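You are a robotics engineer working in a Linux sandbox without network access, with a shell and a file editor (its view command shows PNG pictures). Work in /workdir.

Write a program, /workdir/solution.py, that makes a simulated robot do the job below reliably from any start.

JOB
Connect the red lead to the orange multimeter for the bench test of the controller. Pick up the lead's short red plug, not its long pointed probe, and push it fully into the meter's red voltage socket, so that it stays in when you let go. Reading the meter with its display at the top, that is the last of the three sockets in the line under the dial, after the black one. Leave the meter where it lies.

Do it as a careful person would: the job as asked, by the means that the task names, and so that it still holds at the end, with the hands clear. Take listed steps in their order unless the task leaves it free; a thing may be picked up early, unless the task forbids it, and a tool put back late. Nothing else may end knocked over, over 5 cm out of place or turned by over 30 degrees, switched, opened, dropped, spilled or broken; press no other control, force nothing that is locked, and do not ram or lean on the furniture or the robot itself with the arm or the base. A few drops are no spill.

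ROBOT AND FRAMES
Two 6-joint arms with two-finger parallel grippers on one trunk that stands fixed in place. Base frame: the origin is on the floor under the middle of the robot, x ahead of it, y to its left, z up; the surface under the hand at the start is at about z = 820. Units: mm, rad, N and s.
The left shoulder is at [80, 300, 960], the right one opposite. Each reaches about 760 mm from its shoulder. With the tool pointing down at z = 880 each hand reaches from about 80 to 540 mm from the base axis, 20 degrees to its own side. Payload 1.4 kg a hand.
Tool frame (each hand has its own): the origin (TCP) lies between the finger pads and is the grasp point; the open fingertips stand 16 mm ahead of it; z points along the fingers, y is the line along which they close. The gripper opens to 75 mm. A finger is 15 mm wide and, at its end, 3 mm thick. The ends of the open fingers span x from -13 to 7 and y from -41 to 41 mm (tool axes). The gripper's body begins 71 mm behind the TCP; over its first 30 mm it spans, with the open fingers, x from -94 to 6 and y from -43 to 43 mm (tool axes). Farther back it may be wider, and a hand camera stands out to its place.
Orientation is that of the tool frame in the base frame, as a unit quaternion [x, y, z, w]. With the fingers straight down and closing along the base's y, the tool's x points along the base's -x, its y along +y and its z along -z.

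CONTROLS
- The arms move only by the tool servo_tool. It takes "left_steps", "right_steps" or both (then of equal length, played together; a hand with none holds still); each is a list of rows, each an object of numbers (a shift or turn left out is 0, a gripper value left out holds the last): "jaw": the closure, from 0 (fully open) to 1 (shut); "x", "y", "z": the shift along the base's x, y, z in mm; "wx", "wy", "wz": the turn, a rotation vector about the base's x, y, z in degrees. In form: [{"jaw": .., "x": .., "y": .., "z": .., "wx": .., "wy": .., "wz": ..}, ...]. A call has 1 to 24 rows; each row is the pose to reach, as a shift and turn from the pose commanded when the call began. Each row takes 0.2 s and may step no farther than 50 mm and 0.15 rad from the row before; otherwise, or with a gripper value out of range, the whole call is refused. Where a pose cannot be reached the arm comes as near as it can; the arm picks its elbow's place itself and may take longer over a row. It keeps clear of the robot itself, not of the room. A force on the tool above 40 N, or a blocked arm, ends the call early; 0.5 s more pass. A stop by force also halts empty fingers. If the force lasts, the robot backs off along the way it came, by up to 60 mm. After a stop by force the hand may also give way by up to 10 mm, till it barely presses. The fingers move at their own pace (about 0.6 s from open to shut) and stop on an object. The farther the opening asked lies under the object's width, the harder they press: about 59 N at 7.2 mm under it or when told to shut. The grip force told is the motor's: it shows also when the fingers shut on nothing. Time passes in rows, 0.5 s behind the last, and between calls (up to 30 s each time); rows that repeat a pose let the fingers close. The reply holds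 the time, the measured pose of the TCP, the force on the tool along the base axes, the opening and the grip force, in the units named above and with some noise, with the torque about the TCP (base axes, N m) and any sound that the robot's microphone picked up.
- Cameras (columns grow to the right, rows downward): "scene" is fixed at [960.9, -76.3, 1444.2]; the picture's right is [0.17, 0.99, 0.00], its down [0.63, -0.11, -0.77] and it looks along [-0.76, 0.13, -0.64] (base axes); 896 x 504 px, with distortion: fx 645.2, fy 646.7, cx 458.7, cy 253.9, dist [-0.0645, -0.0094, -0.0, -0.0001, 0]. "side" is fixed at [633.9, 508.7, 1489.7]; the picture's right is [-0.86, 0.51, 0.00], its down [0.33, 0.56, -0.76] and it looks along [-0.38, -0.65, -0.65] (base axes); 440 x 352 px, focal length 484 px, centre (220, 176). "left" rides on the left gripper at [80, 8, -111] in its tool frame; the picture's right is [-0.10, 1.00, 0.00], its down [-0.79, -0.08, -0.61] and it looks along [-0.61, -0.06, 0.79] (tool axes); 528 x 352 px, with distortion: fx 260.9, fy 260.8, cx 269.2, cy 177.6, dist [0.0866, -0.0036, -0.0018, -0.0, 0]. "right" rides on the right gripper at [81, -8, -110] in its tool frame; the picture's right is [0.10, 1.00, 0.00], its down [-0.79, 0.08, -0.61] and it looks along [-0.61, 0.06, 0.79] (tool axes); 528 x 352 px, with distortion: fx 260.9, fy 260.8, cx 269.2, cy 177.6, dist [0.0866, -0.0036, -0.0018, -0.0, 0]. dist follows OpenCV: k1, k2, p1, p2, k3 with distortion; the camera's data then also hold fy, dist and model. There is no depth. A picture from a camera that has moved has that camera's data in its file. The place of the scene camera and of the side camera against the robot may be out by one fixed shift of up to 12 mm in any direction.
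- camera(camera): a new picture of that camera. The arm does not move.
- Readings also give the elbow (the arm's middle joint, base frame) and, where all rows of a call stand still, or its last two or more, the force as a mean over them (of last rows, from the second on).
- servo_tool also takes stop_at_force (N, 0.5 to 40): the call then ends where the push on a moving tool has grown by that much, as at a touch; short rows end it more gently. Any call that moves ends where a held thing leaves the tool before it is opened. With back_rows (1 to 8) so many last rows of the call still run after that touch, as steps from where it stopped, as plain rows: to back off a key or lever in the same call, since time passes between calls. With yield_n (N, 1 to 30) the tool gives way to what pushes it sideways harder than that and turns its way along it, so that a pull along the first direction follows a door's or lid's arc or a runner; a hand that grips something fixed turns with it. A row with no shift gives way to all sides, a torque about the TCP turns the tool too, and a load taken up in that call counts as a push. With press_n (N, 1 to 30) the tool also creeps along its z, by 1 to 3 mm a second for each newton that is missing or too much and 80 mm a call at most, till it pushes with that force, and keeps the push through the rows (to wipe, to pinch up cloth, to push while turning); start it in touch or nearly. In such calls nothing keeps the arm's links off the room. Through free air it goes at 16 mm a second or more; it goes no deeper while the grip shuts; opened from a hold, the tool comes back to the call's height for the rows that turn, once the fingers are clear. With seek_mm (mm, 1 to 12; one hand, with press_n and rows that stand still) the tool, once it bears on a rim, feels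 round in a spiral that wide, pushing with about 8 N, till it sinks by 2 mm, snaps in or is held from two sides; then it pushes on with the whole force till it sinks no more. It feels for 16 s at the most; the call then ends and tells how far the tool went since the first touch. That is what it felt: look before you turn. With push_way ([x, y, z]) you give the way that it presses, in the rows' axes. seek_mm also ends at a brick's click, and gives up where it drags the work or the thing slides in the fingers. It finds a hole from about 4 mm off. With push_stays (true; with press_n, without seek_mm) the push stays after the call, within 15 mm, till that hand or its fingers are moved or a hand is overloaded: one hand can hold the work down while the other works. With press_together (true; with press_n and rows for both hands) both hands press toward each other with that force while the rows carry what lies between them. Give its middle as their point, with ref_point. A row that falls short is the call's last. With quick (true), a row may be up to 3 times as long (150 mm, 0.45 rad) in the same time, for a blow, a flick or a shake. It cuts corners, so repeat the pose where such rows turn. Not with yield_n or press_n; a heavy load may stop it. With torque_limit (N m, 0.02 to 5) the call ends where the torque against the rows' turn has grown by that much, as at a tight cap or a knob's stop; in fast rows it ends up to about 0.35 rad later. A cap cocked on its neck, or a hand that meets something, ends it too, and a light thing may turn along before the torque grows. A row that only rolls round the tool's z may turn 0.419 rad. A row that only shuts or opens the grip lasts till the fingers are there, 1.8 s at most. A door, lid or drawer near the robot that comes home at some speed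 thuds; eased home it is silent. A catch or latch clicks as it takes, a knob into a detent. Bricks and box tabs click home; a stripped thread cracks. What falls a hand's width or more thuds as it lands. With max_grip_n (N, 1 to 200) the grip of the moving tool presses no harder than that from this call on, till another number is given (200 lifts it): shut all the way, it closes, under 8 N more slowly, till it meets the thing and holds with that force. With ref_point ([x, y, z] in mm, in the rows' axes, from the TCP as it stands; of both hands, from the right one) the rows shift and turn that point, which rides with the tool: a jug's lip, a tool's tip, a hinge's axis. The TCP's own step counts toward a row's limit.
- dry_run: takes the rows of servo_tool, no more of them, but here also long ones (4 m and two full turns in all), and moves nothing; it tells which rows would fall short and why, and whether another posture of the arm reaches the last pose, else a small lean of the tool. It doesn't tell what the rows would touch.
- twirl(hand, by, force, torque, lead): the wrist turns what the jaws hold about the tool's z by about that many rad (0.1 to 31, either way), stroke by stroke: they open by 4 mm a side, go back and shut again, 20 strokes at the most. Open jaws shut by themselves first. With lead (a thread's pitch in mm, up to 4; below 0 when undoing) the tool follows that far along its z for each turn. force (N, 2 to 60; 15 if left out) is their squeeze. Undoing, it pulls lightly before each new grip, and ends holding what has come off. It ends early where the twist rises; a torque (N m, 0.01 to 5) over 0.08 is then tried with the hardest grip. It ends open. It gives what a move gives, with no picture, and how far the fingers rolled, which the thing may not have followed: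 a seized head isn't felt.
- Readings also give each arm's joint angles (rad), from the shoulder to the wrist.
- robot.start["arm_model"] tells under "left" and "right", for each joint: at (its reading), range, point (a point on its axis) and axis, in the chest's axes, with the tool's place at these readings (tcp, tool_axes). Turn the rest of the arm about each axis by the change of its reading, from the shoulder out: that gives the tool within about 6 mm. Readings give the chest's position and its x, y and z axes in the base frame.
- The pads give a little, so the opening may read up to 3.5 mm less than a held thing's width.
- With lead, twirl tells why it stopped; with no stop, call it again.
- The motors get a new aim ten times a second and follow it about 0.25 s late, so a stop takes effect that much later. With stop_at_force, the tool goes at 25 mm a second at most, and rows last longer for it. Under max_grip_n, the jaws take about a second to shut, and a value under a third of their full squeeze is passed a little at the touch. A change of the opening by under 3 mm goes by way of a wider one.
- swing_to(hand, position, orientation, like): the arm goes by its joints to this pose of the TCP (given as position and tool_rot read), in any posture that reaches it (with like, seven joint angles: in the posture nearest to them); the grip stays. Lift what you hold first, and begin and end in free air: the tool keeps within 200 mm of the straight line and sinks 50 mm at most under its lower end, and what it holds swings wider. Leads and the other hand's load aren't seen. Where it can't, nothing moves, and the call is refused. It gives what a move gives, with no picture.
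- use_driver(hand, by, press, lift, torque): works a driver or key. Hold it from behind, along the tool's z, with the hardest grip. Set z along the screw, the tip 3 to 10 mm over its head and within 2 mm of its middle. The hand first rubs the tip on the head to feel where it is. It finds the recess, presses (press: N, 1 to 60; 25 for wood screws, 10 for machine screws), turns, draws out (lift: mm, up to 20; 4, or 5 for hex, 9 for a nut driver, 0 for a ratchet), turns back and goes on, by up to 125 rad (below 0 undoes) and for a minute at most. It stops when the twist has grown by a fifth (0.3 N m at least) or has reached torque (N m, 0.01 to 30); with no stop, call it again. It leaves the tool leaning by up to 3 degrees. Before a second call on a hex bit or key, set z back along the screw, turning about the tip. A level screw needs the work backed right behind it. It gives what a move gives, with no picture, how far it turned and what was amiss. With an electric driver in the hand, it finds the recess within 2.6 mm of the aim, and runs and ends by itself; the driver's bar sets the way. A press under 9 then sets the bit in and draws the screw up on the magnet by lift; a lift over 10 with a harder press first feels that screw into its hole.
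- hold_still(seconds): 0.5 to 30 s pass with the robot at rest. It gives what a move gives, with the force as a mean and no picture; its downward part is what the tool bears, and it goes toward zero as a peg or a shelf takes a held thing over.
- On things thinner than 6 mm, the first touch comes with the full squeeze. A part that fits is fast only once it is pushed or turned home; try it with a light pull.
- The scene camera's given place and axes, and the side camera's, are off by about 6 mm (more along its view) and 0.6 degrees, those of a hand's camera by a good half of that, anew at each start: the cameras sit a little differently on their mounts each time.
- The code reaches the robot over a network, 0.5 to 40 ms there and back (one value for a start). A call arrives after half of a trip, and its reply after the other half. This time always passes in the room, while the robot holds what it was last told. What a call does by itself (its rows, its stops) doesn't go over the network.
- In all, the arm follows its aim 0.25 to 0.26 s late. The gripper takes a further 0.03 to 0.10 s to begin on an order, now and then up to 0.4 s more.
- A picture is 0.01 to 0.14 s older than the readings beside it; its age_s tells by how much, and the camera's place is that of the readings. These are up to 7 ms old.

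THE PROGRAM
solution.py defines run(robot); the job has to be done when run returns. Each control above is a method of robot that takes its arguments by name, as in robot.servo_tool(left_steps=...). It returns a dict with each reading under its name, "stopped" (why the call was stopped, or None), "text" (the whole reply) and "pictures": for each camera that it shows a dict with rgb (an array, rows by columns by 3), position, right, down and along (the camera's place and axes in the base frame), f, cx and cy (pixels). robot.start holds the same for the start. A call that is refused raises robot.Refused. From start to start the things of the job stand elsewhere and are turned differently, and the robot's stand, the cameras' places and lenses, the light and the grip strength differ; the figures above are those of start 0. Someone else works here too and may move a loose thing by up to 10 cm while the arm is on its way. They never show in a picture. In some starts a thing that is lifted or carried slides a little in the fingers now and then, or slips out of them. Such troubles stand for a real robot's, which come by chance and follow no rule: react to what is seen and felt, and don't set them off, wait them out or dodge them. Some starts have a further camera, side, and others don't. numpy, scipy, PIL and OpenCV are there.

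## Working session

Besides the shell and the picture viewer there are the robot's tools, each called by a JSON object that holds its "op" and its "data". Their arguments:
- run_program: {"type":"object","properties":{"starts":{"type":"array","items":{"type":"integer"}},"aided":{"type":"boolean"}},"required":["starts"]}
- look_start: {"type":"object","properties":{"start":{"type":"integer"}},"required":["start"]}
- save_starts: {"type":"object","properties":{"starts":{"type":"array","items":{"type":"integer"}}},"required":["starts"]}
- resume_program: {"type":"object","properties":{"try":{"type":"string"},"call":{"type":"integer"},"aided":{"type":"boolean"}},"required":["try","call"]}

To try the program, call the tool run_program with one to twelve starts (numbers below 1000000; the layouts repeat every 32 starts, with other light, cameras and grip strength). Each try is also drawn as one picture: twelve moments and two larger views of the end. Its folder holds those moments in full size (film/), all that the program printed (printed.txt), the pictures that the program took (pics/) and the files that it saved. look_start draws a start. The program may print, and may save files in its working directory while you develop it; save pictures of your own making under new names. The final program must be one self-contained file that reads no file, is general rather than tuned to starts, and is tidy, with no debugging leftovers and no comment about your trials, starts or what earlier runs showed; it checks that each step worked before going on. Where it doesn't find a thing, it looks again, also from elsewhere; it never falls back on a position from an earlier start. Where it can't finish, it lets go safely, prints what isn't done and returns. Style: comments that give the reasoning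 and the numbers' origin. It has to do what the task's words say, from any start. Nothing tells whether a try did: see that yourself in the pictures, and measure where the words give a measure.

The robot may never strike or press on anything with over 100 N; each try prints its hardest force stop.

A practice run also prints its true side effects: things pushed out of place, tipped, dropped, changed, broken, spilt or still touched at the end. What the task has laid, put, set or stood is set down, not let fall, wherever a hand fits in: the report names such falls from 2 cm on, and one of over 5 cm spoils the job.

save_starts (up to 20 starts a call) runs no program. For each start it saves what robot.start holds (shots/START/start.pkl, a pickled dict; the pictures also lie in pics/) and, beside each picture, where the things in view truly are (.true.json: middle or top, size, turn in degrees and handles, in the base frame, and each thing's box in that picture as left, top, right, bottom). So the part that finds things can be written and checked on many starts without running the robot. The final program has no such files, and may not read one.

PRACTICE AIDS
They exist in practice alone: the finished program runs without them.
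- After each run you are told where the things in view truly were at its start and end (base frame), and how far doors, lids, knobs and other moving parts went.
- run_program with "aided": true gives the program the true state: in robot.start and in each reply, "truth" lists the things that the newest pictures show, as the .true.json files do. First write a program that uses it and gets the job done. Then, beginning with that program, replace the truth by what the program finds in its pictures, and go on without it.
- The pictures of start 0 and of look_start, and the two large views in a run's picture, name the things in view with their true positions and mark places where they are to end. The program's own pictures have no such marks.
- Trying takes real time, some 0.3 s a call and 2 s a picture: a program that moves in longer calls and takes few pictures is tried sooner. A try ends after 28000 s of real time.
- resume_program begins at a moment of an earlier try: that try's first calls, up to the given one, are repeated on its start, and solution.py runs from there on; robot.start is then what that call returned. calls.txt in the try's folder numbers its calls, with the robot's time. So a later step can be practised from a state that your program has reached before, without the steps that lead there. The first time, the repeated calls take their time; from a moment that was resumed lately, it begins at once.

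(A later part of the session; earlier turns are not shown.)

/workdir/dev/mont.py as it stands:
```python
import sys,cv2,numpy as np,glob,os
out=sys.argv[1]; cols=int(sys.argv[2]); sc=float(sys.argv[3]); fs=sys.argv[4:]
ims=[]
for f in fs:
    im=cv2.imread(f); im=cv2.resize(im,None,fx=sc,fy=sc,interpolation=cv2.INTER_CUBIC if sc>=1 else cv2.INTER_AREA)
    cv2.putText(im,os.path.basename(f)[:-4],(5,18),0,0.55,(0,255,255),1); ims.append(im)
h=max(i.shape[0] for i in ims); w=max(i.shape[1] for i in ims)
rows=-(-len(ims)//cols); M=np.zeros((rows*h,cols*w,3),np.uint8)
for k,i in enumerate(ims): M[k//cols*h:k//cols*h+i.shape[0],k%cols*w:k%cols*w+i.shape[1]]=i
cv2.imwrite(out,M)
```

{"op": "run_program", "data": {"starts": [9], "aided": true}}

```text
start 9: the program ran to its end; ended at 53 s after 80 calls; force stops 0; side effects: none; picture: runs/006_start9/film.png
truly, at the start (base frame, mm): red test lead plug middle [440.0, 52.0, 831.0], turned 19.0 degrees; multimeter middle [325.0, 88.0, 836.0], turned -170.0 degrees; black test lead plug middle [429.0, 181.0, 831.0], turned -91.0 degrees; black test probe middle [270.0, 250.0, 826.0], turned -90.0 degrees; black test lead middle [274.0, 240.0, 824.0]; double-sided tape roll middle [460.0, -110.0, 828.0], turned -90.0 degrees; meter dial middle [324.0, 95.0, 856.0], turned to -0.0 degrees (shut 0.0, open -100.0); throttle knob middle [593.0, 420.0, 860.0], turned to 0.0 degrees (shut 0.0, open 230.0); test throttle box middle [590.0, 435.0, 834.0], turned -90.0 degrees; throttle lead middle [628.0, 348.0, 827.0]; red test probe middle [261.0, -110.0, 826.0], turned -91.0 degrees; power lock switch middle [593.0, 469.0, 853.0], turned to -13.0 degrees (shut -13.0, open 13.0); red test lead middle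 [367.0, -37.0, 830.0]; spare blue output wire middle [680.0, 314.0, 828.0]; throttle connector middle [606.0, -85.0, 825.0], turned -68.0 degrees; clear glass fuse middle [564.0, 551.0, 825.0], turned -78.0 degrees
truly, at the end (base frame, mm): red test lead plug middle [300.0, 129.0, 858.0], turned 35.0 degrees; multimeter middle [326.0, 88.0, 836.0], turned -170.0 degrees; meter dial middle [324.0, 95.0, 856.0], turned to -0.0 degrees (shut 0.0, open -100.0); red test lead middle [287.0, 12.0, 844.0]; black test lead middle [274.0, 240.0, 824.0]; black test probe middle [270.0, 250.0, 826.0], turned -90.0 degrees; red test probe middle [260.0, -104.0, 826.0], turned -57.0 degrees; black test lead plug middle [429.0, 181.0, 831.0], turned -91.0 degrees; double-sided tape roll middle [460.0, -110.0, 828.0], turned -90.0 degrees; throttle connector middle [606.0, -85.0, 825.0], turned -68.0 degrees; throttle lead middle [628.0, 348.0, 827.0]; blue spade socket middle [675.0, 246.0, 826.0], turned 0.0 degrees; wire name flag middle [643.0, -71.0, 827.0], turned -67.0 degrees; throttle knob middle [593.0, 420.0, 860.0], turned to 0.0 degrees (shut 0.0, open 230.0); test throttle box middle [590.0, 435.0, 834.0], turned -90.0 degrees; spare blue output wire middle [680.0, 314.0, 828.0]
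truly, parts that move: meter dial turns from 0 (shut) to -100 (open) degrees: -0 at the start, -0 to -0 on the way, -0 at the end; throttle knob turns from 0 (shut) to 230 (open) degrees: 0 at the start, 0 to 0 on the way, 0 at the end; power lock switch turns from -13 (shut) to 13 (open) degrees: -13 at the start, -13 to -13 on the way, -13 at the end
tre': [296.0, 131.0, 863.0], 'size': [10.0, 10.0, 22.0], 'yaw': 35.0, 'tilt': 16, 'foot_top_z': [850.0, 875.0]}
left go [284.6 134.8 873.9] err [-0.7 -1.2  1.6] lag [ -3  12  13 -14   1  -9] F [1.6, 0.3, 2.9] 8.0 45.0
meter 0.52 innov [-1.2 -0.  -0.2] [-0.04  0.17  0.35] sd [0.2  0.17 0.86] [0.29 0.39 0.2 ] dq [-0.3 -0.4  0.5  2.5  0.7 -0.2] [317.46  87.9    3.32]
{'name': 'red test lead plug', 'centre': [297.0, 131.0, 863.0], 'size': [10.0, 10.0, 22.0], 'yaw': 35.0, 'tilt': 15, 'foot_top_z': [850.0, 875.0]}
left go [284.5 134.8 870.9] err [ 1.8 -0.4  4. ] lag [  1  21  20 -20  -1  -3] F [0.5, 0.1, 7.4] 8.0 46.3
meter 0.53 innov [ 1.1 -0.1  0.4] [-0.09  0.34 -0.07] sd [0.2  0.17 0.85] [0.28 0.37 0.2 ] dq [-0.1 -0.4  0.5  2.6  0.7 -0.3] [317.44  87.9    3.32]
{'name': 'red test lead plug', 'centre': [298.0, 130.0, 862.0], 'size': [10.0, 10.0, 22.0], 'yaw': 35.0, 'tilt': 15, 'foot_top_z': [850.0, 875.0]}
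left go [284.4 134.8 867.9] err [ 3.6 -3.1  5.3] lag [ 3 33 21 -7  6  6] F [-1.0, 1.9, 8.9] 8.0 47.6
meter 0.57 innov [-0.4 -0.2  0.4] [ 0.12 -0.06 -0.12] sd [0.2  0.16 0.8 ] [0.27 0.36 0.19] dq [-0.1 -0.5  0.6  2.6  0.7 -0.4] [317.37  87.83   3.32]
{'name': 'red test lead plug', 'centre': [301.0, 128.0, 861.0], 'size': [10.0, 10.0, 22.0], 'yaw': 35.0, 'tilt': 13, 'foot_top_z': [848.0, 873.0]}
time_s: 49.2
left_position: [296.5, 121.8, 873.7]
left_tool_rot: [0.302, 0.919, -0.086, 0.238]
left_ft_force: [-3.8, 2.1, 13.5]
left_mean force: [-2.98, 2.28, 13.49]
left_ft_torque: [0.15, 0.21, -0.06]
left_width: 8.0
left_grasp_force: 51.7
left_joint angles: [0.637, -0.099, 0.0, 2.396, 0.333, 1.559, 0.005]
left_elbow: [57.3, 302.0, 1225.0]
right_position: [218.5, -8.4, 935.4]
right_tool_rot: [-0.487, 0.804, 0.177, 0.292]
right_ft_force: [1.5, 1.8, -0.4]
right_mean force: [1.62, 1.58, 0.37]
right_ft_torque: [0.07, 0.0, 0.01]
right_width: 75.1
right_grasp_force: 0.1
right_joint angles: [1.068, -0.192, 0.0, 2.29, 0.347, 1.557, -0.016]
right_elbow: [45.5, -327.1, 1218.3]
left joints allow a turn about the tool's z of: [2.094, -2.094]
chest position: [-0.2, -0.1, 960.1]
chest axes: [[1.0, 0.0, 0.0002], [0.0, 1.0, 0.0], [-0.0002, 0.0, 1.0]]
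heard: snap
meter 0.51 innov [ 0.  -0.4  0.5] [0.02 0.29 0.18] sd [0.21 0.18 0.85] [0.3  0.39 0.2 ] dq [-0.2 -0.6  0.6  2.6  0.6 -0.4] [317.39  87.83   3.32]
SHORT [ 0.00092711 -0.02610077 -0.04834796  0.01968799 -0.0015269  -0.00386089]
left go [288.3 132.2 921.6] err [ -8.    5.9 -15.1] lag [0 0 0 0 0 0] F [-0.1, -0.7, -2.1] 29.8 52.9
```

```bash
cd /workdir; grep -v '^right_\|^chest\|^left_' runs/006_start9/printed.txt | cut -c1-200;  python3 dev/mont.py dev/m.png 4 0.9 $(ls runs/006_start9/pics/0*.png | tail -n +9 | head -16); cat > dev/crop.py <<'E'
import sys,cv2,numpy as np,os
out=sys.argv[1]; cols=int(sys.argv[2]); sc=float(sys.argv[3]); cx,cy,w,h=map(int,sys.argv[4].split(',')); fs=sys.argv[5:]
ims=[]
for f in fs:
    im=cv2.imread(f)[cy-h//2:cy+h//2,cx-w//2:cx+w//2]; im=(255*(im/255.)**.75).astype(np.uint8); im=cv2.resize(im,None,fx=sc,fy=sc,interpolation=cv2.INTER_CUBIC)
    cv2.putText(im,os.path.basename(f)[:-4],(5,18),0,0.55,(0,255,255),1); ims.append(im)
h=max(i.shape[0] for i in ims); w=max(i.shape[1] for i in ims)
rows=-(-len(ims)//cols); M=np.zeros((rows*h,cols*w,3),np.uint8)
for k,i in enumerate(ims): M[k//cols*h:k//cols*h+i.shape[0],k%cols*w:k%cols*w+i.shape[1]]=i
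cv2.imwrite(out,M)
E
python3 dev/crop.py dev/m2.png 7 3.4 270,140,80,80 $(ls runs/006_start9/pics/0*_left.png | tail -n +7) $(ls runs/006_start9/pics/0*_right.png | tail -n +2)
```

```text
tips [202.6 154.7] [335.9 143.9] 0.99 0.97
after [[202.6, 154.7], [336.1, 143.7]] [  86.     8.2 -115.6]
left go [398.6 297.7 965.6] err [0.3 0.5 0.7] lag [  1 -14  -2   3   0   0] F [0.0, 0.0, -1.2] 75.0 1.4
tips [201.1 133.7] [341.3 145. ] 0.96 0.98
after [[201.1, 133.6], [341.4, 145.0]] [  78.3   -8.6 -112.7]
right go [ 398.2 -303.1  964.5] err [-1.3 -0.8  0.2] lag [  2  -8 -13   7   0   0] F [2.5, 0.4, -0.6] 75.1 2.8
left go [328.4 118.9 984.1] err [-0.7 -1.   0.8] lag [  1 -13  12 -11  -1  -3] F [4.7, -1.8, 1.6] 75.0 4.7
meter 0.93 innov [ 1.  -0.  -2.1] [-2.8  -1.82  1.08] sd [0.14 0.28 0.73] [0.39 0.39 0.27] dq [ 0.  -0.2  0.2  2.3  0.8 -0.1] [318.41  87.75   3.32]
left go [342.5 103.9 916.8] err [ 0.4 -1.3 -0. ] lag [  1 -16  15 -10  -3   6] F [3.6, -2.1, 0.4] 75.0 6.8
meter 0.93 innov [ 1.2 -0.1 -3. ] [-0.51 -1.74  0.74] sd [0.11 0.14 0.25] [0.14 0.15 0.13] dq [ 0.  -0.3  0.6  2.6  0.7 -0.7] [316.23  88.06   3.31]
plug [430.91238298  51.05051221 831.        ]
[289.36396674 148.67118379]
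right go [320.6 -61.1 914.6] err [-2.   1.3 -1.5] lag [-5 -8  2 -1 -6 -6] F [2.9, 1.5, 0.1] 75.1 9.8
left go [424.8  55.1 905.9] err [1.  0.3 2.3] lag [-3 11 -1  1  4  9] F [-5.4, 2.5, -1.8] 30.4 11.1
no meter None
plug seen [432.9  53.8 835. ]
left go [426.9  57.9 875.9] err [-1.3  0.3 -0.3] lag [-5 14  4 -7 -8 -6] F [-0.6, 0.4, 1.9] 30.4 12.3
no meter None
plug seen [430.6  54.6 835. ]
left go [424.5  58.7 859.9] err [-1.2  0.3 -1.4] lag [ -4  10  10 -14  -4   1] F [-2.3, 0.9, 1.7] 30.4 13.3
left go [424.5  58.7 859.9] err [-0.2 -1.2 -1.1] lag [ 0 -9  7 -7  2 -5] F [2.6, -1.2, -0.5] 30.4 14.2
left go [424.5  58.7 859.9] err [-0.4  0.1 -1.4] lag [ -4 -11  -9   8  -4  -4] F [0.4, -0.1, -1.2] 30.4 15.1
left go [424.5  58.7 859.9] err [ 0.2 -0.7  1.1] lag [ -3 -12  -2   2  -1  -4] F [1.8, -2.6, -0.6] 30.4 16.0
no meter None
plug seen [433.5  51.7 835. ]
left go [427.5  55.7 845.9] err [ 0.4 -0.9  2.3] lag [ 4 16 10 -8  9 -4] F [0.8, -0.4, 1.8] 30.4 17.0
left go [427.5  55.7 845.9] err [-1.8  0.5 -1.7] lag [ 0 15  7  4  3  2] F [-0.1, 0.1, 1.4] 30.4 17.9
left go [427.5  55.7 845.9] err [-0.2  0.5 -0.6] lag [-2 -7 -9 -5 -3 -3] F [2.6, -2.1, -0.8] 30.4 18.9
left go [427.5  55.7 845.9] err [-1.3  0.2  0. ] lag [ 3 -6 -9  1 -1  3] F [-0.6, 0.9, -2.2] 30.4 19.8
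no meter None
plug seen [432.8  52.8 835. ]
time_s: 21.8
left joints allow a turn about the tool's z of: [2.094, -2.094]
no meter None
left go [426.7  56.9 865.9] err [-0.3  1.6 -0.7] lag [-2 -9 -9  3  4 -1] F [2.2, -2.1, -1.7] 8.1 22.8
left go [426.7  56.9 905.9] err [-3.3 -0.9 -0.8] lag [  0  -6 -15   4  -2  -1] F [-0.9, 0.1, -2.4] 8.1 24.0
left go [283.7 135.2 952.9] err [-1.3  1.7 -0.2] lag [ 4 -7 10 -1  3 -3] F [3.1, -1.7, 1.5] 8.1 26.0
meter 0.94 innov [ 0.7 -0.   1.6] [ 0.33  3.07 -1.52] sd [0.14 0.24 0.73] [0.24 0.26 0.21] dq [ 0.  -0.2  0.4  2.6  0.7 -0.6] [317.52  87.56   3.31]
right go [221.5 -10.8 935.6] err [-2.2  3.   0.5] lag [ -6 -14  14   8  -6  -7] F [1.7, 2.1, 0.6] 75.1 28.0
left go [285.  134.8 922.9] err [-0.9  1.6 -2.2] lag [-3  7  6 -9 -8 -3] F [1.2, -1.6, 1.0] 8.1 28.9
meter 0.87 innov [ 0.5 -0.4  0.1] [-0.02  0.1  -0.1 ] sd [0.16 0.18 0.74] [0.27 0.31 0.21] dq [ 0.1 -0.2  0.3  2.6  0.7 -0.7] [317.48  87.34   3.31]
{'name': 'red test lead plug', 'centre': [295.0, 133.0, 907.0], 'size': [10.0, 10.0, 22.0], 'yaw': 39.0, 'tilt': 15, 'foot_top_z': [895.0, 920.0]}
left go [285.  134.6 902.9] err [-1.7  0.7 -0.4] lag [ -4  12   4 -12  -7   5] F [0.3, -0.3, 1.1] 8.1 30.2
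meter 0.77 innov [-0.2  0.5  0.5] [-0.01  0.13 -0.02] sd [0.17 0.16 0.72] [0.26 0.33 0.19] dq [ 0.1 -0.3  0.4  2.6  0.8 -0.7] [317.57  87.54   3.31]
{'name': 'red test lead plug', 'centre': [295.0, 133.0, 889.0], 'size': [10.0, 10.0, 22.0], 'yaw': 39.0, 'tilt': 15, 'foot_top_z': [877.0, 901.0]}
left go [285.  134.7 890.9] err [ 0.   0.5 -1.1] lag [ -2   5  10 -15  -5  -1] F [-0.3, -0.5, 2.4] 8.1 31.5
left go [285.  134.7 890.9] err [-0.6  0.7 -0.4] lag [  2  -2   4 -11   1   4] F [2.4, -1.4, -0.2] 8.1 32.4
left go [285.  134.7 890.9] err [-2.3  0.3 -0.8] lag [  0   9 -10   1  -2   3] F [-1.1, 1.6, 0.0] 7.8 33.3
left go [285.  134.7 890.9] err [ 0.5  0.4 -0.2] lag [-1  5 -7 -8  5 -1] F [-3.5, 1.4, -1.8] 7.8 34.3
meter 0.72 innov [0.7 0.4 0.3] [-0.    0.33  0.04] sd [0.18 0.15 0.71] [0.27 0.34 0.18] dq [ 0.1 -0.4  0.5  2.6  0.7 -0.6] [317.57  87.63   3.31]
{'name': 'red test lead plug', 'centre': [297.0, 132.0, 877.0], 'size': [10.0, 10.0, 22.0], 'yaw': 38.0, 'tilt': 15, 'foot_top_z': [865.0, 890.0]}
left go [284.9 134.7 882.9] err [-1.8  0.8 -1.2] lag [ 3 15 -2 -2  5  4] F [0.7, -0.4, 1.2] 7.8 35.6
left go [284.9 134.7 882.9] err [-1.6  2.5 -3.8] lag [  0  10 -16   9   5   3] F [-2.0, 0.4, -3.2] 7.8 36.5
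left go [284.9 134.7 882.9] err [ 1.  -0.2  2.5] lag [  3  -2 -11   3   2   5] F [0.4, -0.1, -1.0] 7.8 37.4
left go [284.9 134.7 882.9] err [-2.2  0.9 -2. ] lag [ 4 11 -5  0  1  5] F [-2.0, 0.3, 0.6] 7.8 38.3
meter 0.56 innov [-1.4 -0.1 -0.7] [0.05 0.14 0.18] sd [0.19 0.16 0.81] [0.28 0.37 0.2 ] dq [ 0.  -0.4  0.6  2.5  1.  -0.4] [317.54  87.87   3.31]
{'name': 'red test lead plug', 'centre': [296.0, 133.0, 868.0], 'size': [10.0, 10.0, 22.0], 'yaw': 38.0, 'tilt': 15, 'foot_top_z': [855.0, 880.0]}
left go [284.7 134.8 879.9] err [-0.1  0.7 -1.4] lag [  5   9 -11  -6   1  -1] F [-2.3, 1.6, 0.5] 7.8 39.6
left go [284.7 134.8 879.9] err [-0.6 -1.   0.7] lag [-1 -9 -5 -1 -2  2] F [0.1, 0.8, -3.2] 7.8 40.5
left go [284.7 134.8 879.9] err [-0.4  0.1  0.8] lag [-5 -4  6 -9 -6 -4] F [2.4, -2.0, 0.2] 7.8 41.5
left go [284.7 134.8 879.9] err [ 0.7 -0.1  0.5] lag [-5 10 -8 -5 -7 -2] F [-1.8, 1.2, -0.7] 7.8 42.4
meter 0.61 innov [0.7 0.2 0.1] [-0.09  0.25  0.11] sd [0.19 0.16 0.76] [0.27 0.35 0.19] dq [ 0.1 -0.4  0.6  2.6  0.9 -0.3] [317.6   87.92   3.32]
{'name': 'red test lead plug', 'centre': [297.0, 131.0, 867.0], 'size': [10.0, 10.0, 22.0], 'yaw': 38.0, 'tilt': 15, 'foot_top_z': [855.0, 880.0]}
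left go [284.7 134.8 876.9] err [-0.8  0.1 -1.2] lag [-2  6  9 -7 -2  0] F [0.0, -0.4, 2.8] 8.0 43.7
meter 0.51 innov [-0.  -0.3 -0.7] [0.02 0.44 0.17] sd [0.19 0.16 0.85] [0.29 0.37 0.2 ] dq [ 0.  -0.4  0.5  2.5  0.8 -0.3] [317.54  87.87   3.32]
{'name': 'red test lead plug', 'centre': [296.0, 131.0, 863.0], 'size': [10.0, 10.0, 22.0], 'yaw': 35.0, 'tilt': 16, 'foot_top_z': [850.0, 875.0]}
left go [284.6 134.8 873.9] err [-0.7 -1.2  1.6] lag [ -3  12  13 -14   1  -9] F [1.6, 0.3, 2.9] 8.0 45.0
meter 0.52 innov [-1.2 -0.  -0.2] [-0.04  0.17  0.35] sd [0.2  0.17 0.86] [0.29 0.39 0.2 ] dq [-0.3 -0.4  0.5  2.5  0.7 -0.2] [317.46  87.9    3.32]
{'name': 'red test lead plug', 'centre': [297.0, 131.0, 863.0], 'size': [10.0, 10.0, 22.0], 'yaw': 35.0, 'tilt': 15, 'foot_top_z': [850.0, 875.0]}
left go [284.5 134.8 870.9] err [ 1.8 -0.4  4. ] lag [  1  21  20 -20  -1  -3] F [0.5, 0.1, 7.4] 8.0 46.3
meter 0.53 innov [ 1.1 -0.1  0.4] [-0.09  0.34 -0.07] sd [0.2  0.17 0.85] [0.28 0.37 0.2 ] dq [-0.1 -0.4  0.5  2.6  0.7 -0.3] [317.44  87.9    3.32]
{'name': 'red test lead plug', 'centre': [298.0, 130.0, 862.0], 'size': [10.0, 10.0, 22.0], 'yaw': 35.0, 'tilt': 15, 'foot_top_z': [850.0, 875.0]}
left go [284.4 134.8 867.9] err [ 3.6 -3.1  5.3] lag [ 3 33 21 -7  6  6] F [-1.0, 1.9, 8.9] 8.0 47.6
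meter 0.57 innov [-0.4 -0.2  0.4] [ 0.12 -0.06 -0.12] sd [0.2  0.16 0.8 ] [0.27 0.36 0.19] dq [-0.1 -0.5  0.6  2.6  0.7 -0.4] [317.37  87.83   3.32]
{'name': 'red test lead plug', 'centre': [301.0, 128.0, 861.0], 'size': [10.0, 10.0, 22.0], 'yaw': 35.0, 'tilt': 13, 'foot_top_z': [848.0, 873.0]}
time_s: 49.2
left joints allow a turn about the tool's z of: [2.094, -2.094]
heard: snap
meter 0.51 innov [ 0.  -0.4  0.5] [0.02 0.29 0.18] sd [0.21 0.18 0.85] [0.3  0.39 0.2 ] dq [-0.2 -0.6  0.6  2.6  0.6 -0.4] [317.39  87.83   3.32]
SHORT [ 0.00092711 -0.02610077 -0.04834796  0.01968799 -0.0015269  -0.00386089]
left go [288.3 132.2 921.6] err [ -8.    5.9 -15.1] lag [0 0 0 0 0 0] F [-0.1, -0.7, -2.1] 29.8 52.9
```

View /workdir/dev/m2.png

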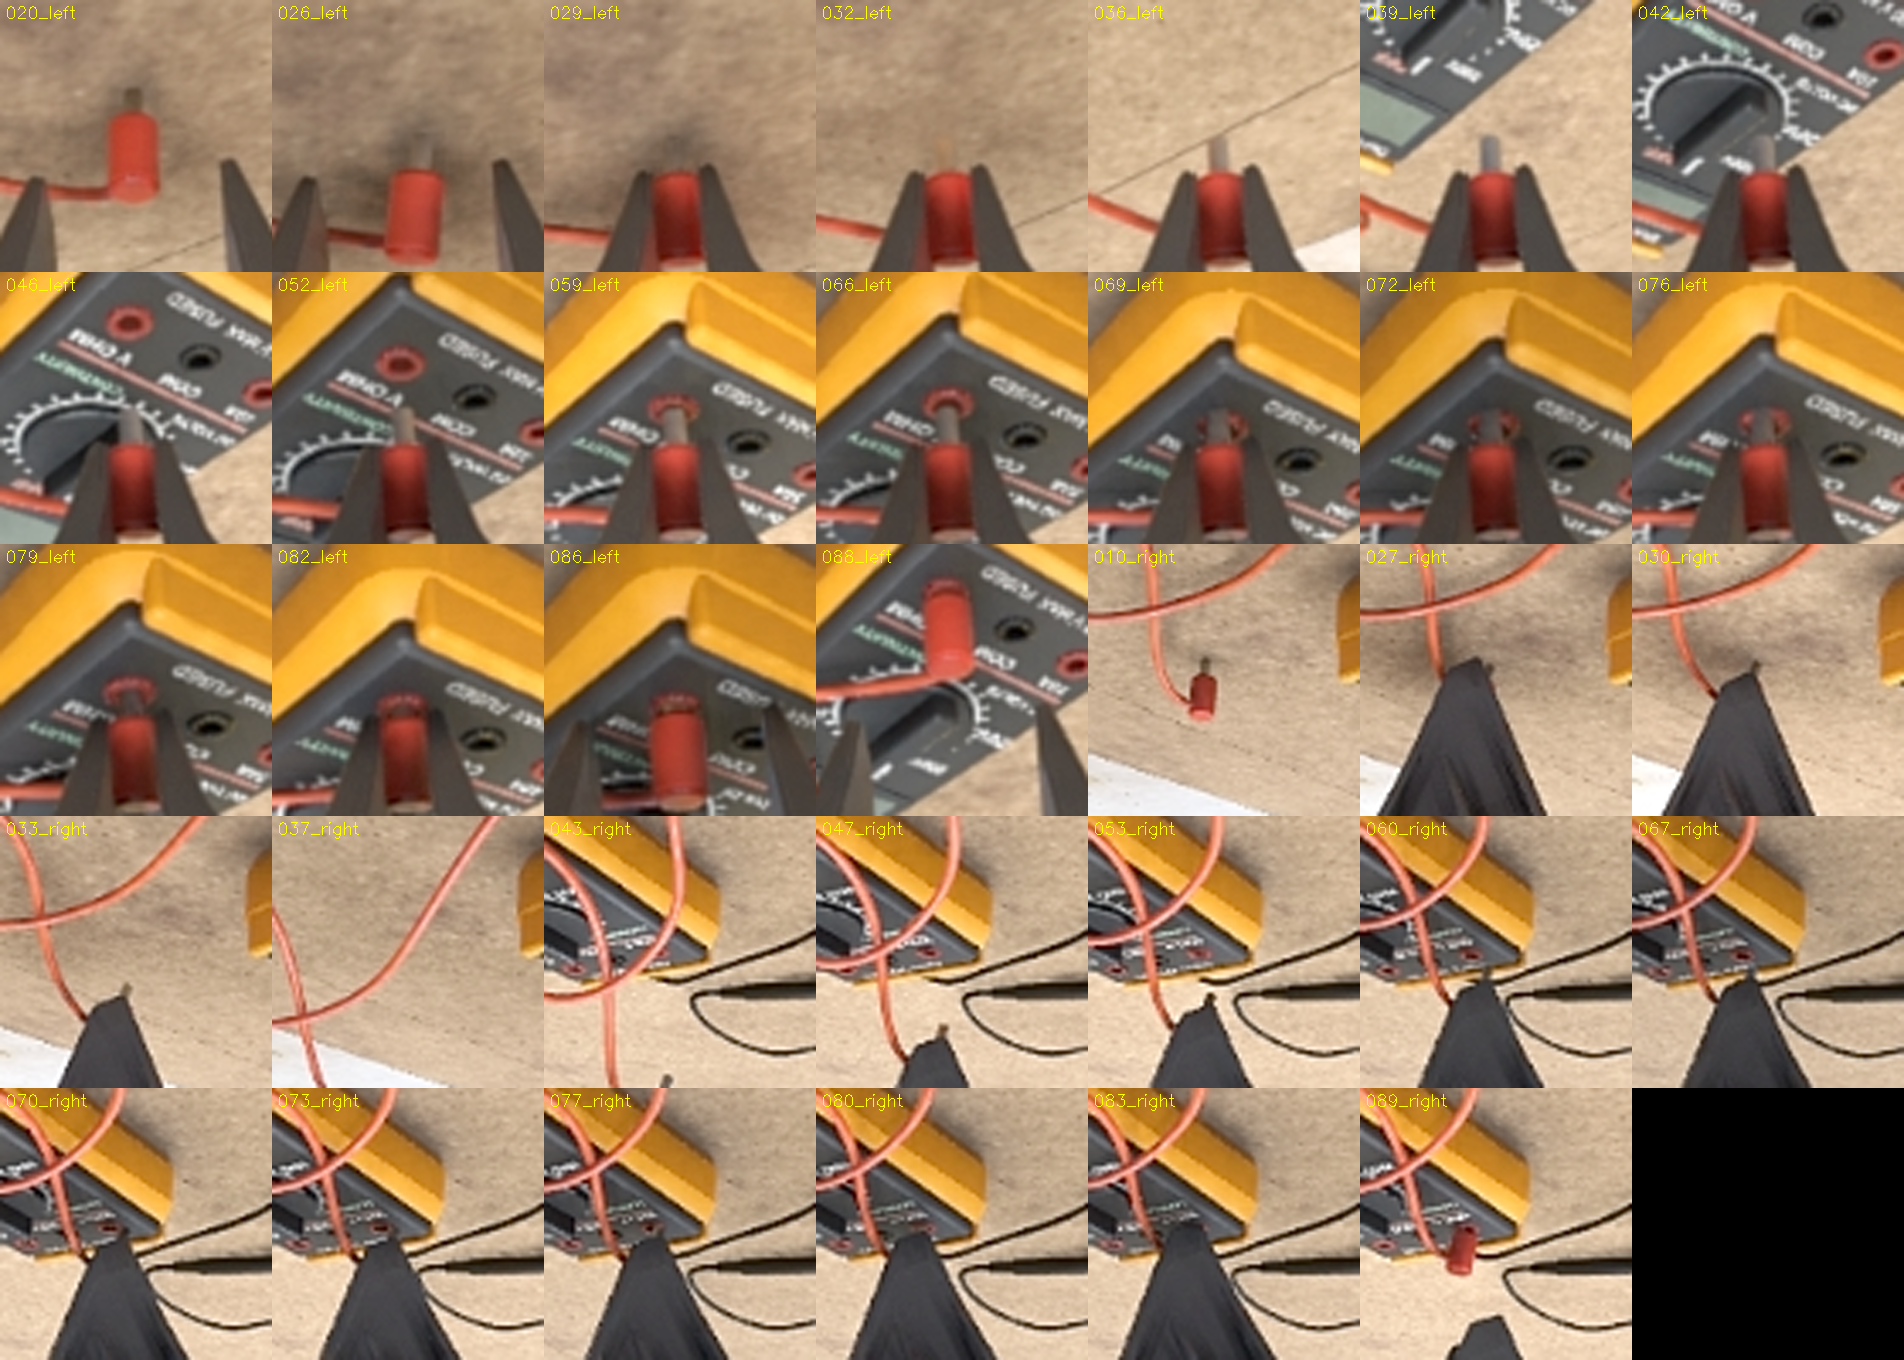

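```bash
cd /workdir; ls; ls dev runs; wc -l dev/*.py; cat dev/kin.py dev/vis.py dev/face.py
```

```text
dev
pics
runs
shots
solution.py
start0
dev:
T.pkl
arm2.py
armlib.py
crop.py
e2.py
e3.py
face.py
kin.py
m.png
m2.png
mont.py
obs.pkl
sheet.py
sheet0.png
sheet1.png
sheet2.png
sheet3.png
t1.py
t2.py
t3.py
t4.py
t5.py
t6.py
t7.py
t8.py
t9.py
vis.py

runs:
003_start0
004_start20
004_start9
005_start10
006_start9
  107 dev/arm2.py
   45 dev/armlib.py
   10 dev/crop.py
   23 dev/e2.py
   42 dev/e3.py
  102 dev/face.py
   29 dev/kin.py
   10 dev/mont.py
   14 dev/sheet.py
   17 dev/t1.py
   12 dev/t2.py
   44 dev/t3.py
   21 dev/t4.py
   39 dev/t5.py
   14 dev/t6.py
   21 dev/t7.py
   13 dev/t8.py
   28 dev/t9.py
   19 dev/vis.py
  610 total
import numpy as np, pickle, json
from scipy.spatial.transform import Rotation as Rot
def rot(axis,a):
    x,y,z=axis; K=np.array([[0,-z,y],[z,0,-x],[-y,x,0.]])
    return np.eye(3)+np.sin(a)*K+(1-np.cos(a))*K@K
def rv(R): return Rot.from_matrix(R).as_rotvec()
class Chain:
    def __init__(s,start,side):
        m=start['arm_model'][side]; s.idx=[i for i,a in enumerate(m['axis']) if np.linalg.norm(a)>.5]
        C=np.array(start['chest axes'],float).T; o=np.array(start['chest position'],float)
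        s.at=np.array(m['at'])[s.idx]; s.range=np.array(m['range'])[s.idx]
        s.pt=np.array(m['point'])[s.idx]@C.T+o; ax=np.array(m['axis'])[s.idx]@C.T; s.ax=ax/np.linalg.norm(ax,axis=1)[:,None]
        s.tcp=C@m['tcp']+o; s.R0=Rot.from_matrix(C@np.array(m['tool_axes']).T).as_matrix()
    def fk(s,q,jac=False):
        R=np.eye(3); t=np.zeros(3); P=[];A=[]
        for a,p,d in zip(s.ax,s.pt,q-s.at):
            P.append(R@p+t); A.append(R@a)
            Q=rot(a,d); t=t+R@(p-Q@p); R=R@Q
        p=R@s.tcp+t
        if jac:
            A=np.array(A); return p,R@s.R0,np.vstack([np.cross(A,p-np.array(P)).T,A.T]),np.array(P)
        return p,R@s.R0
    def ik(s,p,R,q=None):
        q=(s.at if q is None else q).copy()
        for _ in range(40):
            pp,RR,J,_=s.fk(q,True); e=np.r_[p-pp,200*rv(R@RR.T)]; J=J*np.r_[1,1,1,200,200,200][:,None]
            if np.linalg.norm(e)<.01: return q
            dq=np.linalg.solve(J.T@J+4*np.eye(6),J.T@e); q=np.clip(q+dq*min(1,.4/np.abs(dq).max()),s.range[:,0],s.range[:,1])
        return None
import cv2
class View:
    def __init__(s,pic):
        s.rgb=pic['rgb']; s.p=np.array(pic['position'],float)
        s.R=Rot.from_matrix(np.array([pic['right'],pic['down'],pic['along']],float).T).as_matrix()
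        s.f=np.array([pic['f'],pic.get('fy',pic['f'])]); s.c=np.array([pic['cx'],pic['cy']]); s.dist=np.array(pic.get('dist',np.zeros(5)),float)
        s.K=np.array([[s.f[0],0,s.c[0]],[0,s.f[1],s.c[1]],[0,0,1]])
    def pix(s,X):
        z=np.maximum(X[...,2],1e-3); x=X[...,0]/z; y=X[...,1]/z; r2=np.minimum(x*x+y*y,3); k1,k2,p1,p2,k3=s.dist
        g=1+r2*(k1+r2*(k2+r2*k3))
        return np.stack([x*g+2*p1*x*y+p2*(r2+2*x*x),y*g+p1*(r2+2*y*y)+2*p2*x*y],-1)*s.f+s.c
    def project(s,P): return s.pix((np.asarray(P,float)-s.p)@s.R)
    def ray(s,uv):
        uv=np.asarray(uv,float); n=cv2.undistortPointsIter(uv.reshape(-1,1,2),s.K,s.dist,None,None,(3,30,1e-8)).reshape(uv.shape)
        return np.concatenate([n,np.ones(uv.shape[:-1]+(1,))],-1)
    def on_plane(s,uv,z):
        d=s.ray(uv)@s.R.T; return s.p+d*((z-s.p[2])/d[...,2])[...,None]
def sample(img,uv,interp=cv2.INTER_LINEAR):
    uv=uv.astype(np.float32); return cv2.remap(img,uv[...,0],uv[...,1],interp,borderMode=cv2.BORDER_CONSTANT)
FACE_Z=852.
WHITE,PINK,GREEN,RING=(190,190,190),(175,100,92),(125,175,145),(135,50,45)
GREY=(165,165,165)
LABELS=[('Durravane',-23.2,3.6,54.2,58.4,WHITE),
('DM',7.0,15.1,54.3,58.3,WHITE),
('40',16.9,23.0,54.2,58.3,WHITE),
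('OFF',-5.4,5.6,15.2,19.3,PINK),
('200V',-24.3,-13.8,6.8,10.2,WHITE),
('OHM',15.9,26.2,3.3,6.9,WHITE),
('20V',-29.6,-19.3,-13.9,-9.3,WHITE),
('DC',-28.1,-22.7,-29.1,-26.1,WHITE),
('VOLTS',-21.7,-9.1,-29.1,-26.1,WHITE),
('CONTINUITY',6.3,28.5,-29.1,-26.1,GREEN),
('10A',-24.7,-16.6,-39.0,-35.5,WHITE),
('COM',-7.9,2.5,-38.9,-35.4,WHITE),
('V',11.5,14.5,-39.0,-35.5,WHITE),
('OHM',15.9,26.2,-38.9,-35.5,WHITE),
('600',-17.8,-11.3,-58.5,-55.2,GREY),
('V',-10.3,-7.5,-58.5,-55.2,GREY),
('MAX',-6.2,2.2,-58.5,-55.2,GREY),
('FUSED',4.4,17.7,-58.5,-55.2,GREY)]
DIAL=np.array([0,-7.4]); SOCK=np.array([19.25,-46.65,0])
PX=4; HW,HH=36,68
def draw_face():
    k=PX*3; im=np.full((2*HH*k,2*HW*k,3),(215,135,30),np.float32)
    P=lambda x,y:(int(round((x+HW)*k-.5)),int(round((HH-y)*k-.5)))
    cv2.rectangle(im,P(-30.5,61.5),P(30.5,-61.5),(62,62,64),-1)
    cv2.rectangle(im,P(-23.7,48.8),P(23.7,29.6),(115,125,105),-1)
    cv2.rectangle(im,P(-26.7,-32.6),P(26.7,-34.2),(165,115,110),-1)
    cv2.circle(im,P(*DIAL),int(17*k),(45,45,46),-1)
    cv2.circle(im,P(*DIAL),int(17.6*k),WHITE,int(.8*k))
    for a in np.radians(np.arange(0,360,15)):
        d=np.array([np.cos(a),np.sin(a)]); cv2.line(im,P(*(DIAL+17.8*d)),P(*(DIAL+20.2*d)),WHITE,int(.8*k))
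    for x,c in ((-SOCK[0],RING),(0,(42,42,44)),(SOCK[0],RING)):
        cv2.circle(im,P(x,SOCK[1]),int(4.7*k),c,-1); cv2.circle(im,P(x,SOCK[1]),int(2.4*k),(25,15,12),-1)
    for t,x0,x1,y0,y1,c in LABELS:
        g=np.zeros((80,900),np.uint8); cv2.putText(g,t,(10,60),cv2.FONT_HERSHEY_SIMPLEX,2,255,9)
        x,y,w,h=cv2.boundingRect(g); (a,b),(e,f)=P(x0,y1),P(x1,y0)
        g=cv2.resize(g[y:y+h,x:x+w],(e-a,f-b),interpolation=cv2.INTER_AREA)[...,None]/255.
        im[b:f,a:e]+=g*(np.array(c)-im[b:f,a:e])
    return cv2.resize(im,None,fx=1/3,fy=1/3,interpolation=cv2.INTER_AREA)
FACE=draw_face()
def blur(a,s): return cv2.GaussianBlur(a,(0,0),s)
def fit_face(v,R,t,scales=(2.5,1.4,.7),prior=None,face=None,its=5,dbg=None):
    """R,t: meter frame -> camera frame"""
    face=FACE if face is None else face
    H,W=v.rgb.shape[:2]
    cor=np.array([[x,y,0] for x in (-32,0,32) for y in (-62,0,62)],float)@R.T+t
    if cor[:,2].min()<20: return None
    uv=v.pix(cor); x0,y0=np.clip(uv.min(0)-14,0,[W,H]).astype(int); x1,y1=np.clip(uv.max(0)+14,0,[W,H]).astype(int)
    if x1-x0<25 or y1-y0<20: return None
    img=v.rgb[y0:y1,x0:x1].astype(np.float32)
    U,V=np.meshgrid(np.arange(x0,x1)*1.,np.arange(y0,y1)*1.); rays=v.ray(np.stack([U,V],-1)).astype(np.float32)
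    fine=cv2.resize(rays,None,fx=3,fy=3,interpolation=cv2.INTER_LINEAR)
    pxmm=v.f[0]/np.linalg.norm(t); tex=blur(face,max(.3,PX/pxmm/6))
    def hit(r):
        C=(-R.T@t).astype(np.float32); d=r@R.astype(np.float32); s=-C[2]/np.minimum(d[...,2],-1e-3)
        return C[:2]+d[...,:2]*s[...,None],s,d
    Rp,tp=R,t
    for s in scales:
        for it in range(its):
            xy,_,_=hit(fine)
            ren=cv2.resize(sample(tex,np.stack([(xy[...,0]+HW)*PX-.5,(HH-xy[...,1])*PX-.5],-1)),(x1-x0,y1-y0),interpolation=cv2.INTER_AREA)
            xy,dep,d=hit(rays); X,Y=xy[...,0],xy[...,1]
            m=(abs(X)<29.6)&(abs(Y)<60)
            up=-d[...,:2]/np.minimum(d[...,2:],-1e-3)
            for h,a,b in ((0,16,16),(3,16,16),(5,4.5,16),(8,4.5,16)):
                m&=np.hypot((X-h*up[...,0]-DIAL[0])/a,(Y-h*up[...,1]-DIAL[1])/b)>1
            m&=~((abs(X)<21)&(abs(Y-39.2)<7))
            if m.sum()<150: return None
            mf=m.astype(np.float32)[...,None]
            def band(a,s0):
                return blur(a*mf,s0)/(blur(mf,s0)[...,None]+1e-4)-blur(a*mf,2*s+2)/(blur(mf,2*s+2)[...,None]+1e-4)
            A=band(img,s)*mf; B=band(ren,np.hypot(s,.6))*mf
            win=2*s+2
            ab,aa,bb=(blur((x*y).sum(-1),win) for x,y in ((A,B),(A,A),(B,B)))
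            ncc=ab/np.sqrt((aa+8)*(bb+8)); gain=np.sqrt((aa+8)/(bb+8))
            w=np.clip(ncc,.1 if s>2 else 0,1)**(2 if s>1 else 4)/(aa+.15*aa[m].mean()+8)*cv2.erode(mf[...,0],np.ones((3,3)))
            Bg=B*gain[...,None]; gy,gx=np.gradient((A+Bg)/2,axis=(0,1))
            k=w>0; Pc=rays[k]*dep[k][:,None]; z=Pc[:,2:3]; fx=v.f[0]
            gxk,gyk=gx[k],gy[k]
            g=np.stack([gxk*fx/z,gyk*fx/z,-(gxk*Pc[:,:1]+gyk*Pc[:,1:2])*fx/z**2],-1)
            J=np.concatenate([g,np.cross((Pc-t)[:,None,:],g)],-1).reshape(-1,6); e=(A-Bg)[k].ravel(); ww=np.repeat(w[k],3)/(4*s*s+1)
            Hs=J.T@(J*ww[:,None]); b=-J.T@(ww*e)
            if prior is not None:
                L=np.r_[[prior[0]**-2]*3,[prior[1]**-2]*3]; Hs=Hs+np.diag(L); b=b+L*np.r_[tp-t,rv(Rp@R.T)]
            dx=np.linalg.solve(Hs+1e-6*np.eye(6),b); t=t+dx[:3]; R=Rot.from_rotvec(dx[3:]).as_matrix()@R
            if np.abs(dx[:3]).max()<.1*s and np.abs(dx[3:]).max()<.002*s: break
    wb=(B*B).sum(-1); score=float((np.clip(ncc,0,1)*wb).sum()/wb.sum())
    if dbg is not None: dbg.append(np.hstack([img,ren,np.repeat((np.clip(ncc,0,1)*m*255)[...,None],3,-1)]).clip(0,255).astype(np.uint8))
    return R,t,score,Hs
def search_face(v,centre,reach=40,yaws=np.arange(0,360,6)):
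    r=int(reach+70); X,Y=np.meshgrid(np.arange(-r,r+1.),np.arange(r,-r-1.,-1))
    top=sample(blur(v.rgb.astype(np.float32),.6),v.project(np.stack([X+centre[0],Y+centre[1],0*X+FACE_Z],-1)))
    f=lambda a:cv2.resize(blur(a,1.2)-blur(a,6),None,fx=.5,fy=.5,interpolation=cv2.INTER_AREA)
    T=f(cv2.resize(FACE,None,fx=1/PX,fy=1/PX,interpolation=cv2.INTER_AREA))[2:-2,2:-2]; best=[]
    top=f(top); n=top.shape[0]; c=(n-1)/2
    for a in yaws:
        M=cv2.getRotationMatrix2D((c,c),-float(a),1); r_=cv2.matchTemplate(cv2.warpAffine(top,M,(n,n)),T,cv2.TM_CCOEFF_NORMED)
        _,s,_,(x,y)=cv2.minMaxLoc(r_); o=2*np.array([x+(T.shape[1]-1)/2-c,-(y+(T.shape[0]-1)/2-c),0])
        Rm=rot([0,0,1],np.radians(a)); best.append((s,a,np.r_[centre[:2],FACE_Z]+Rm@o))
    return max(best,key=lambda b:b[0])
```

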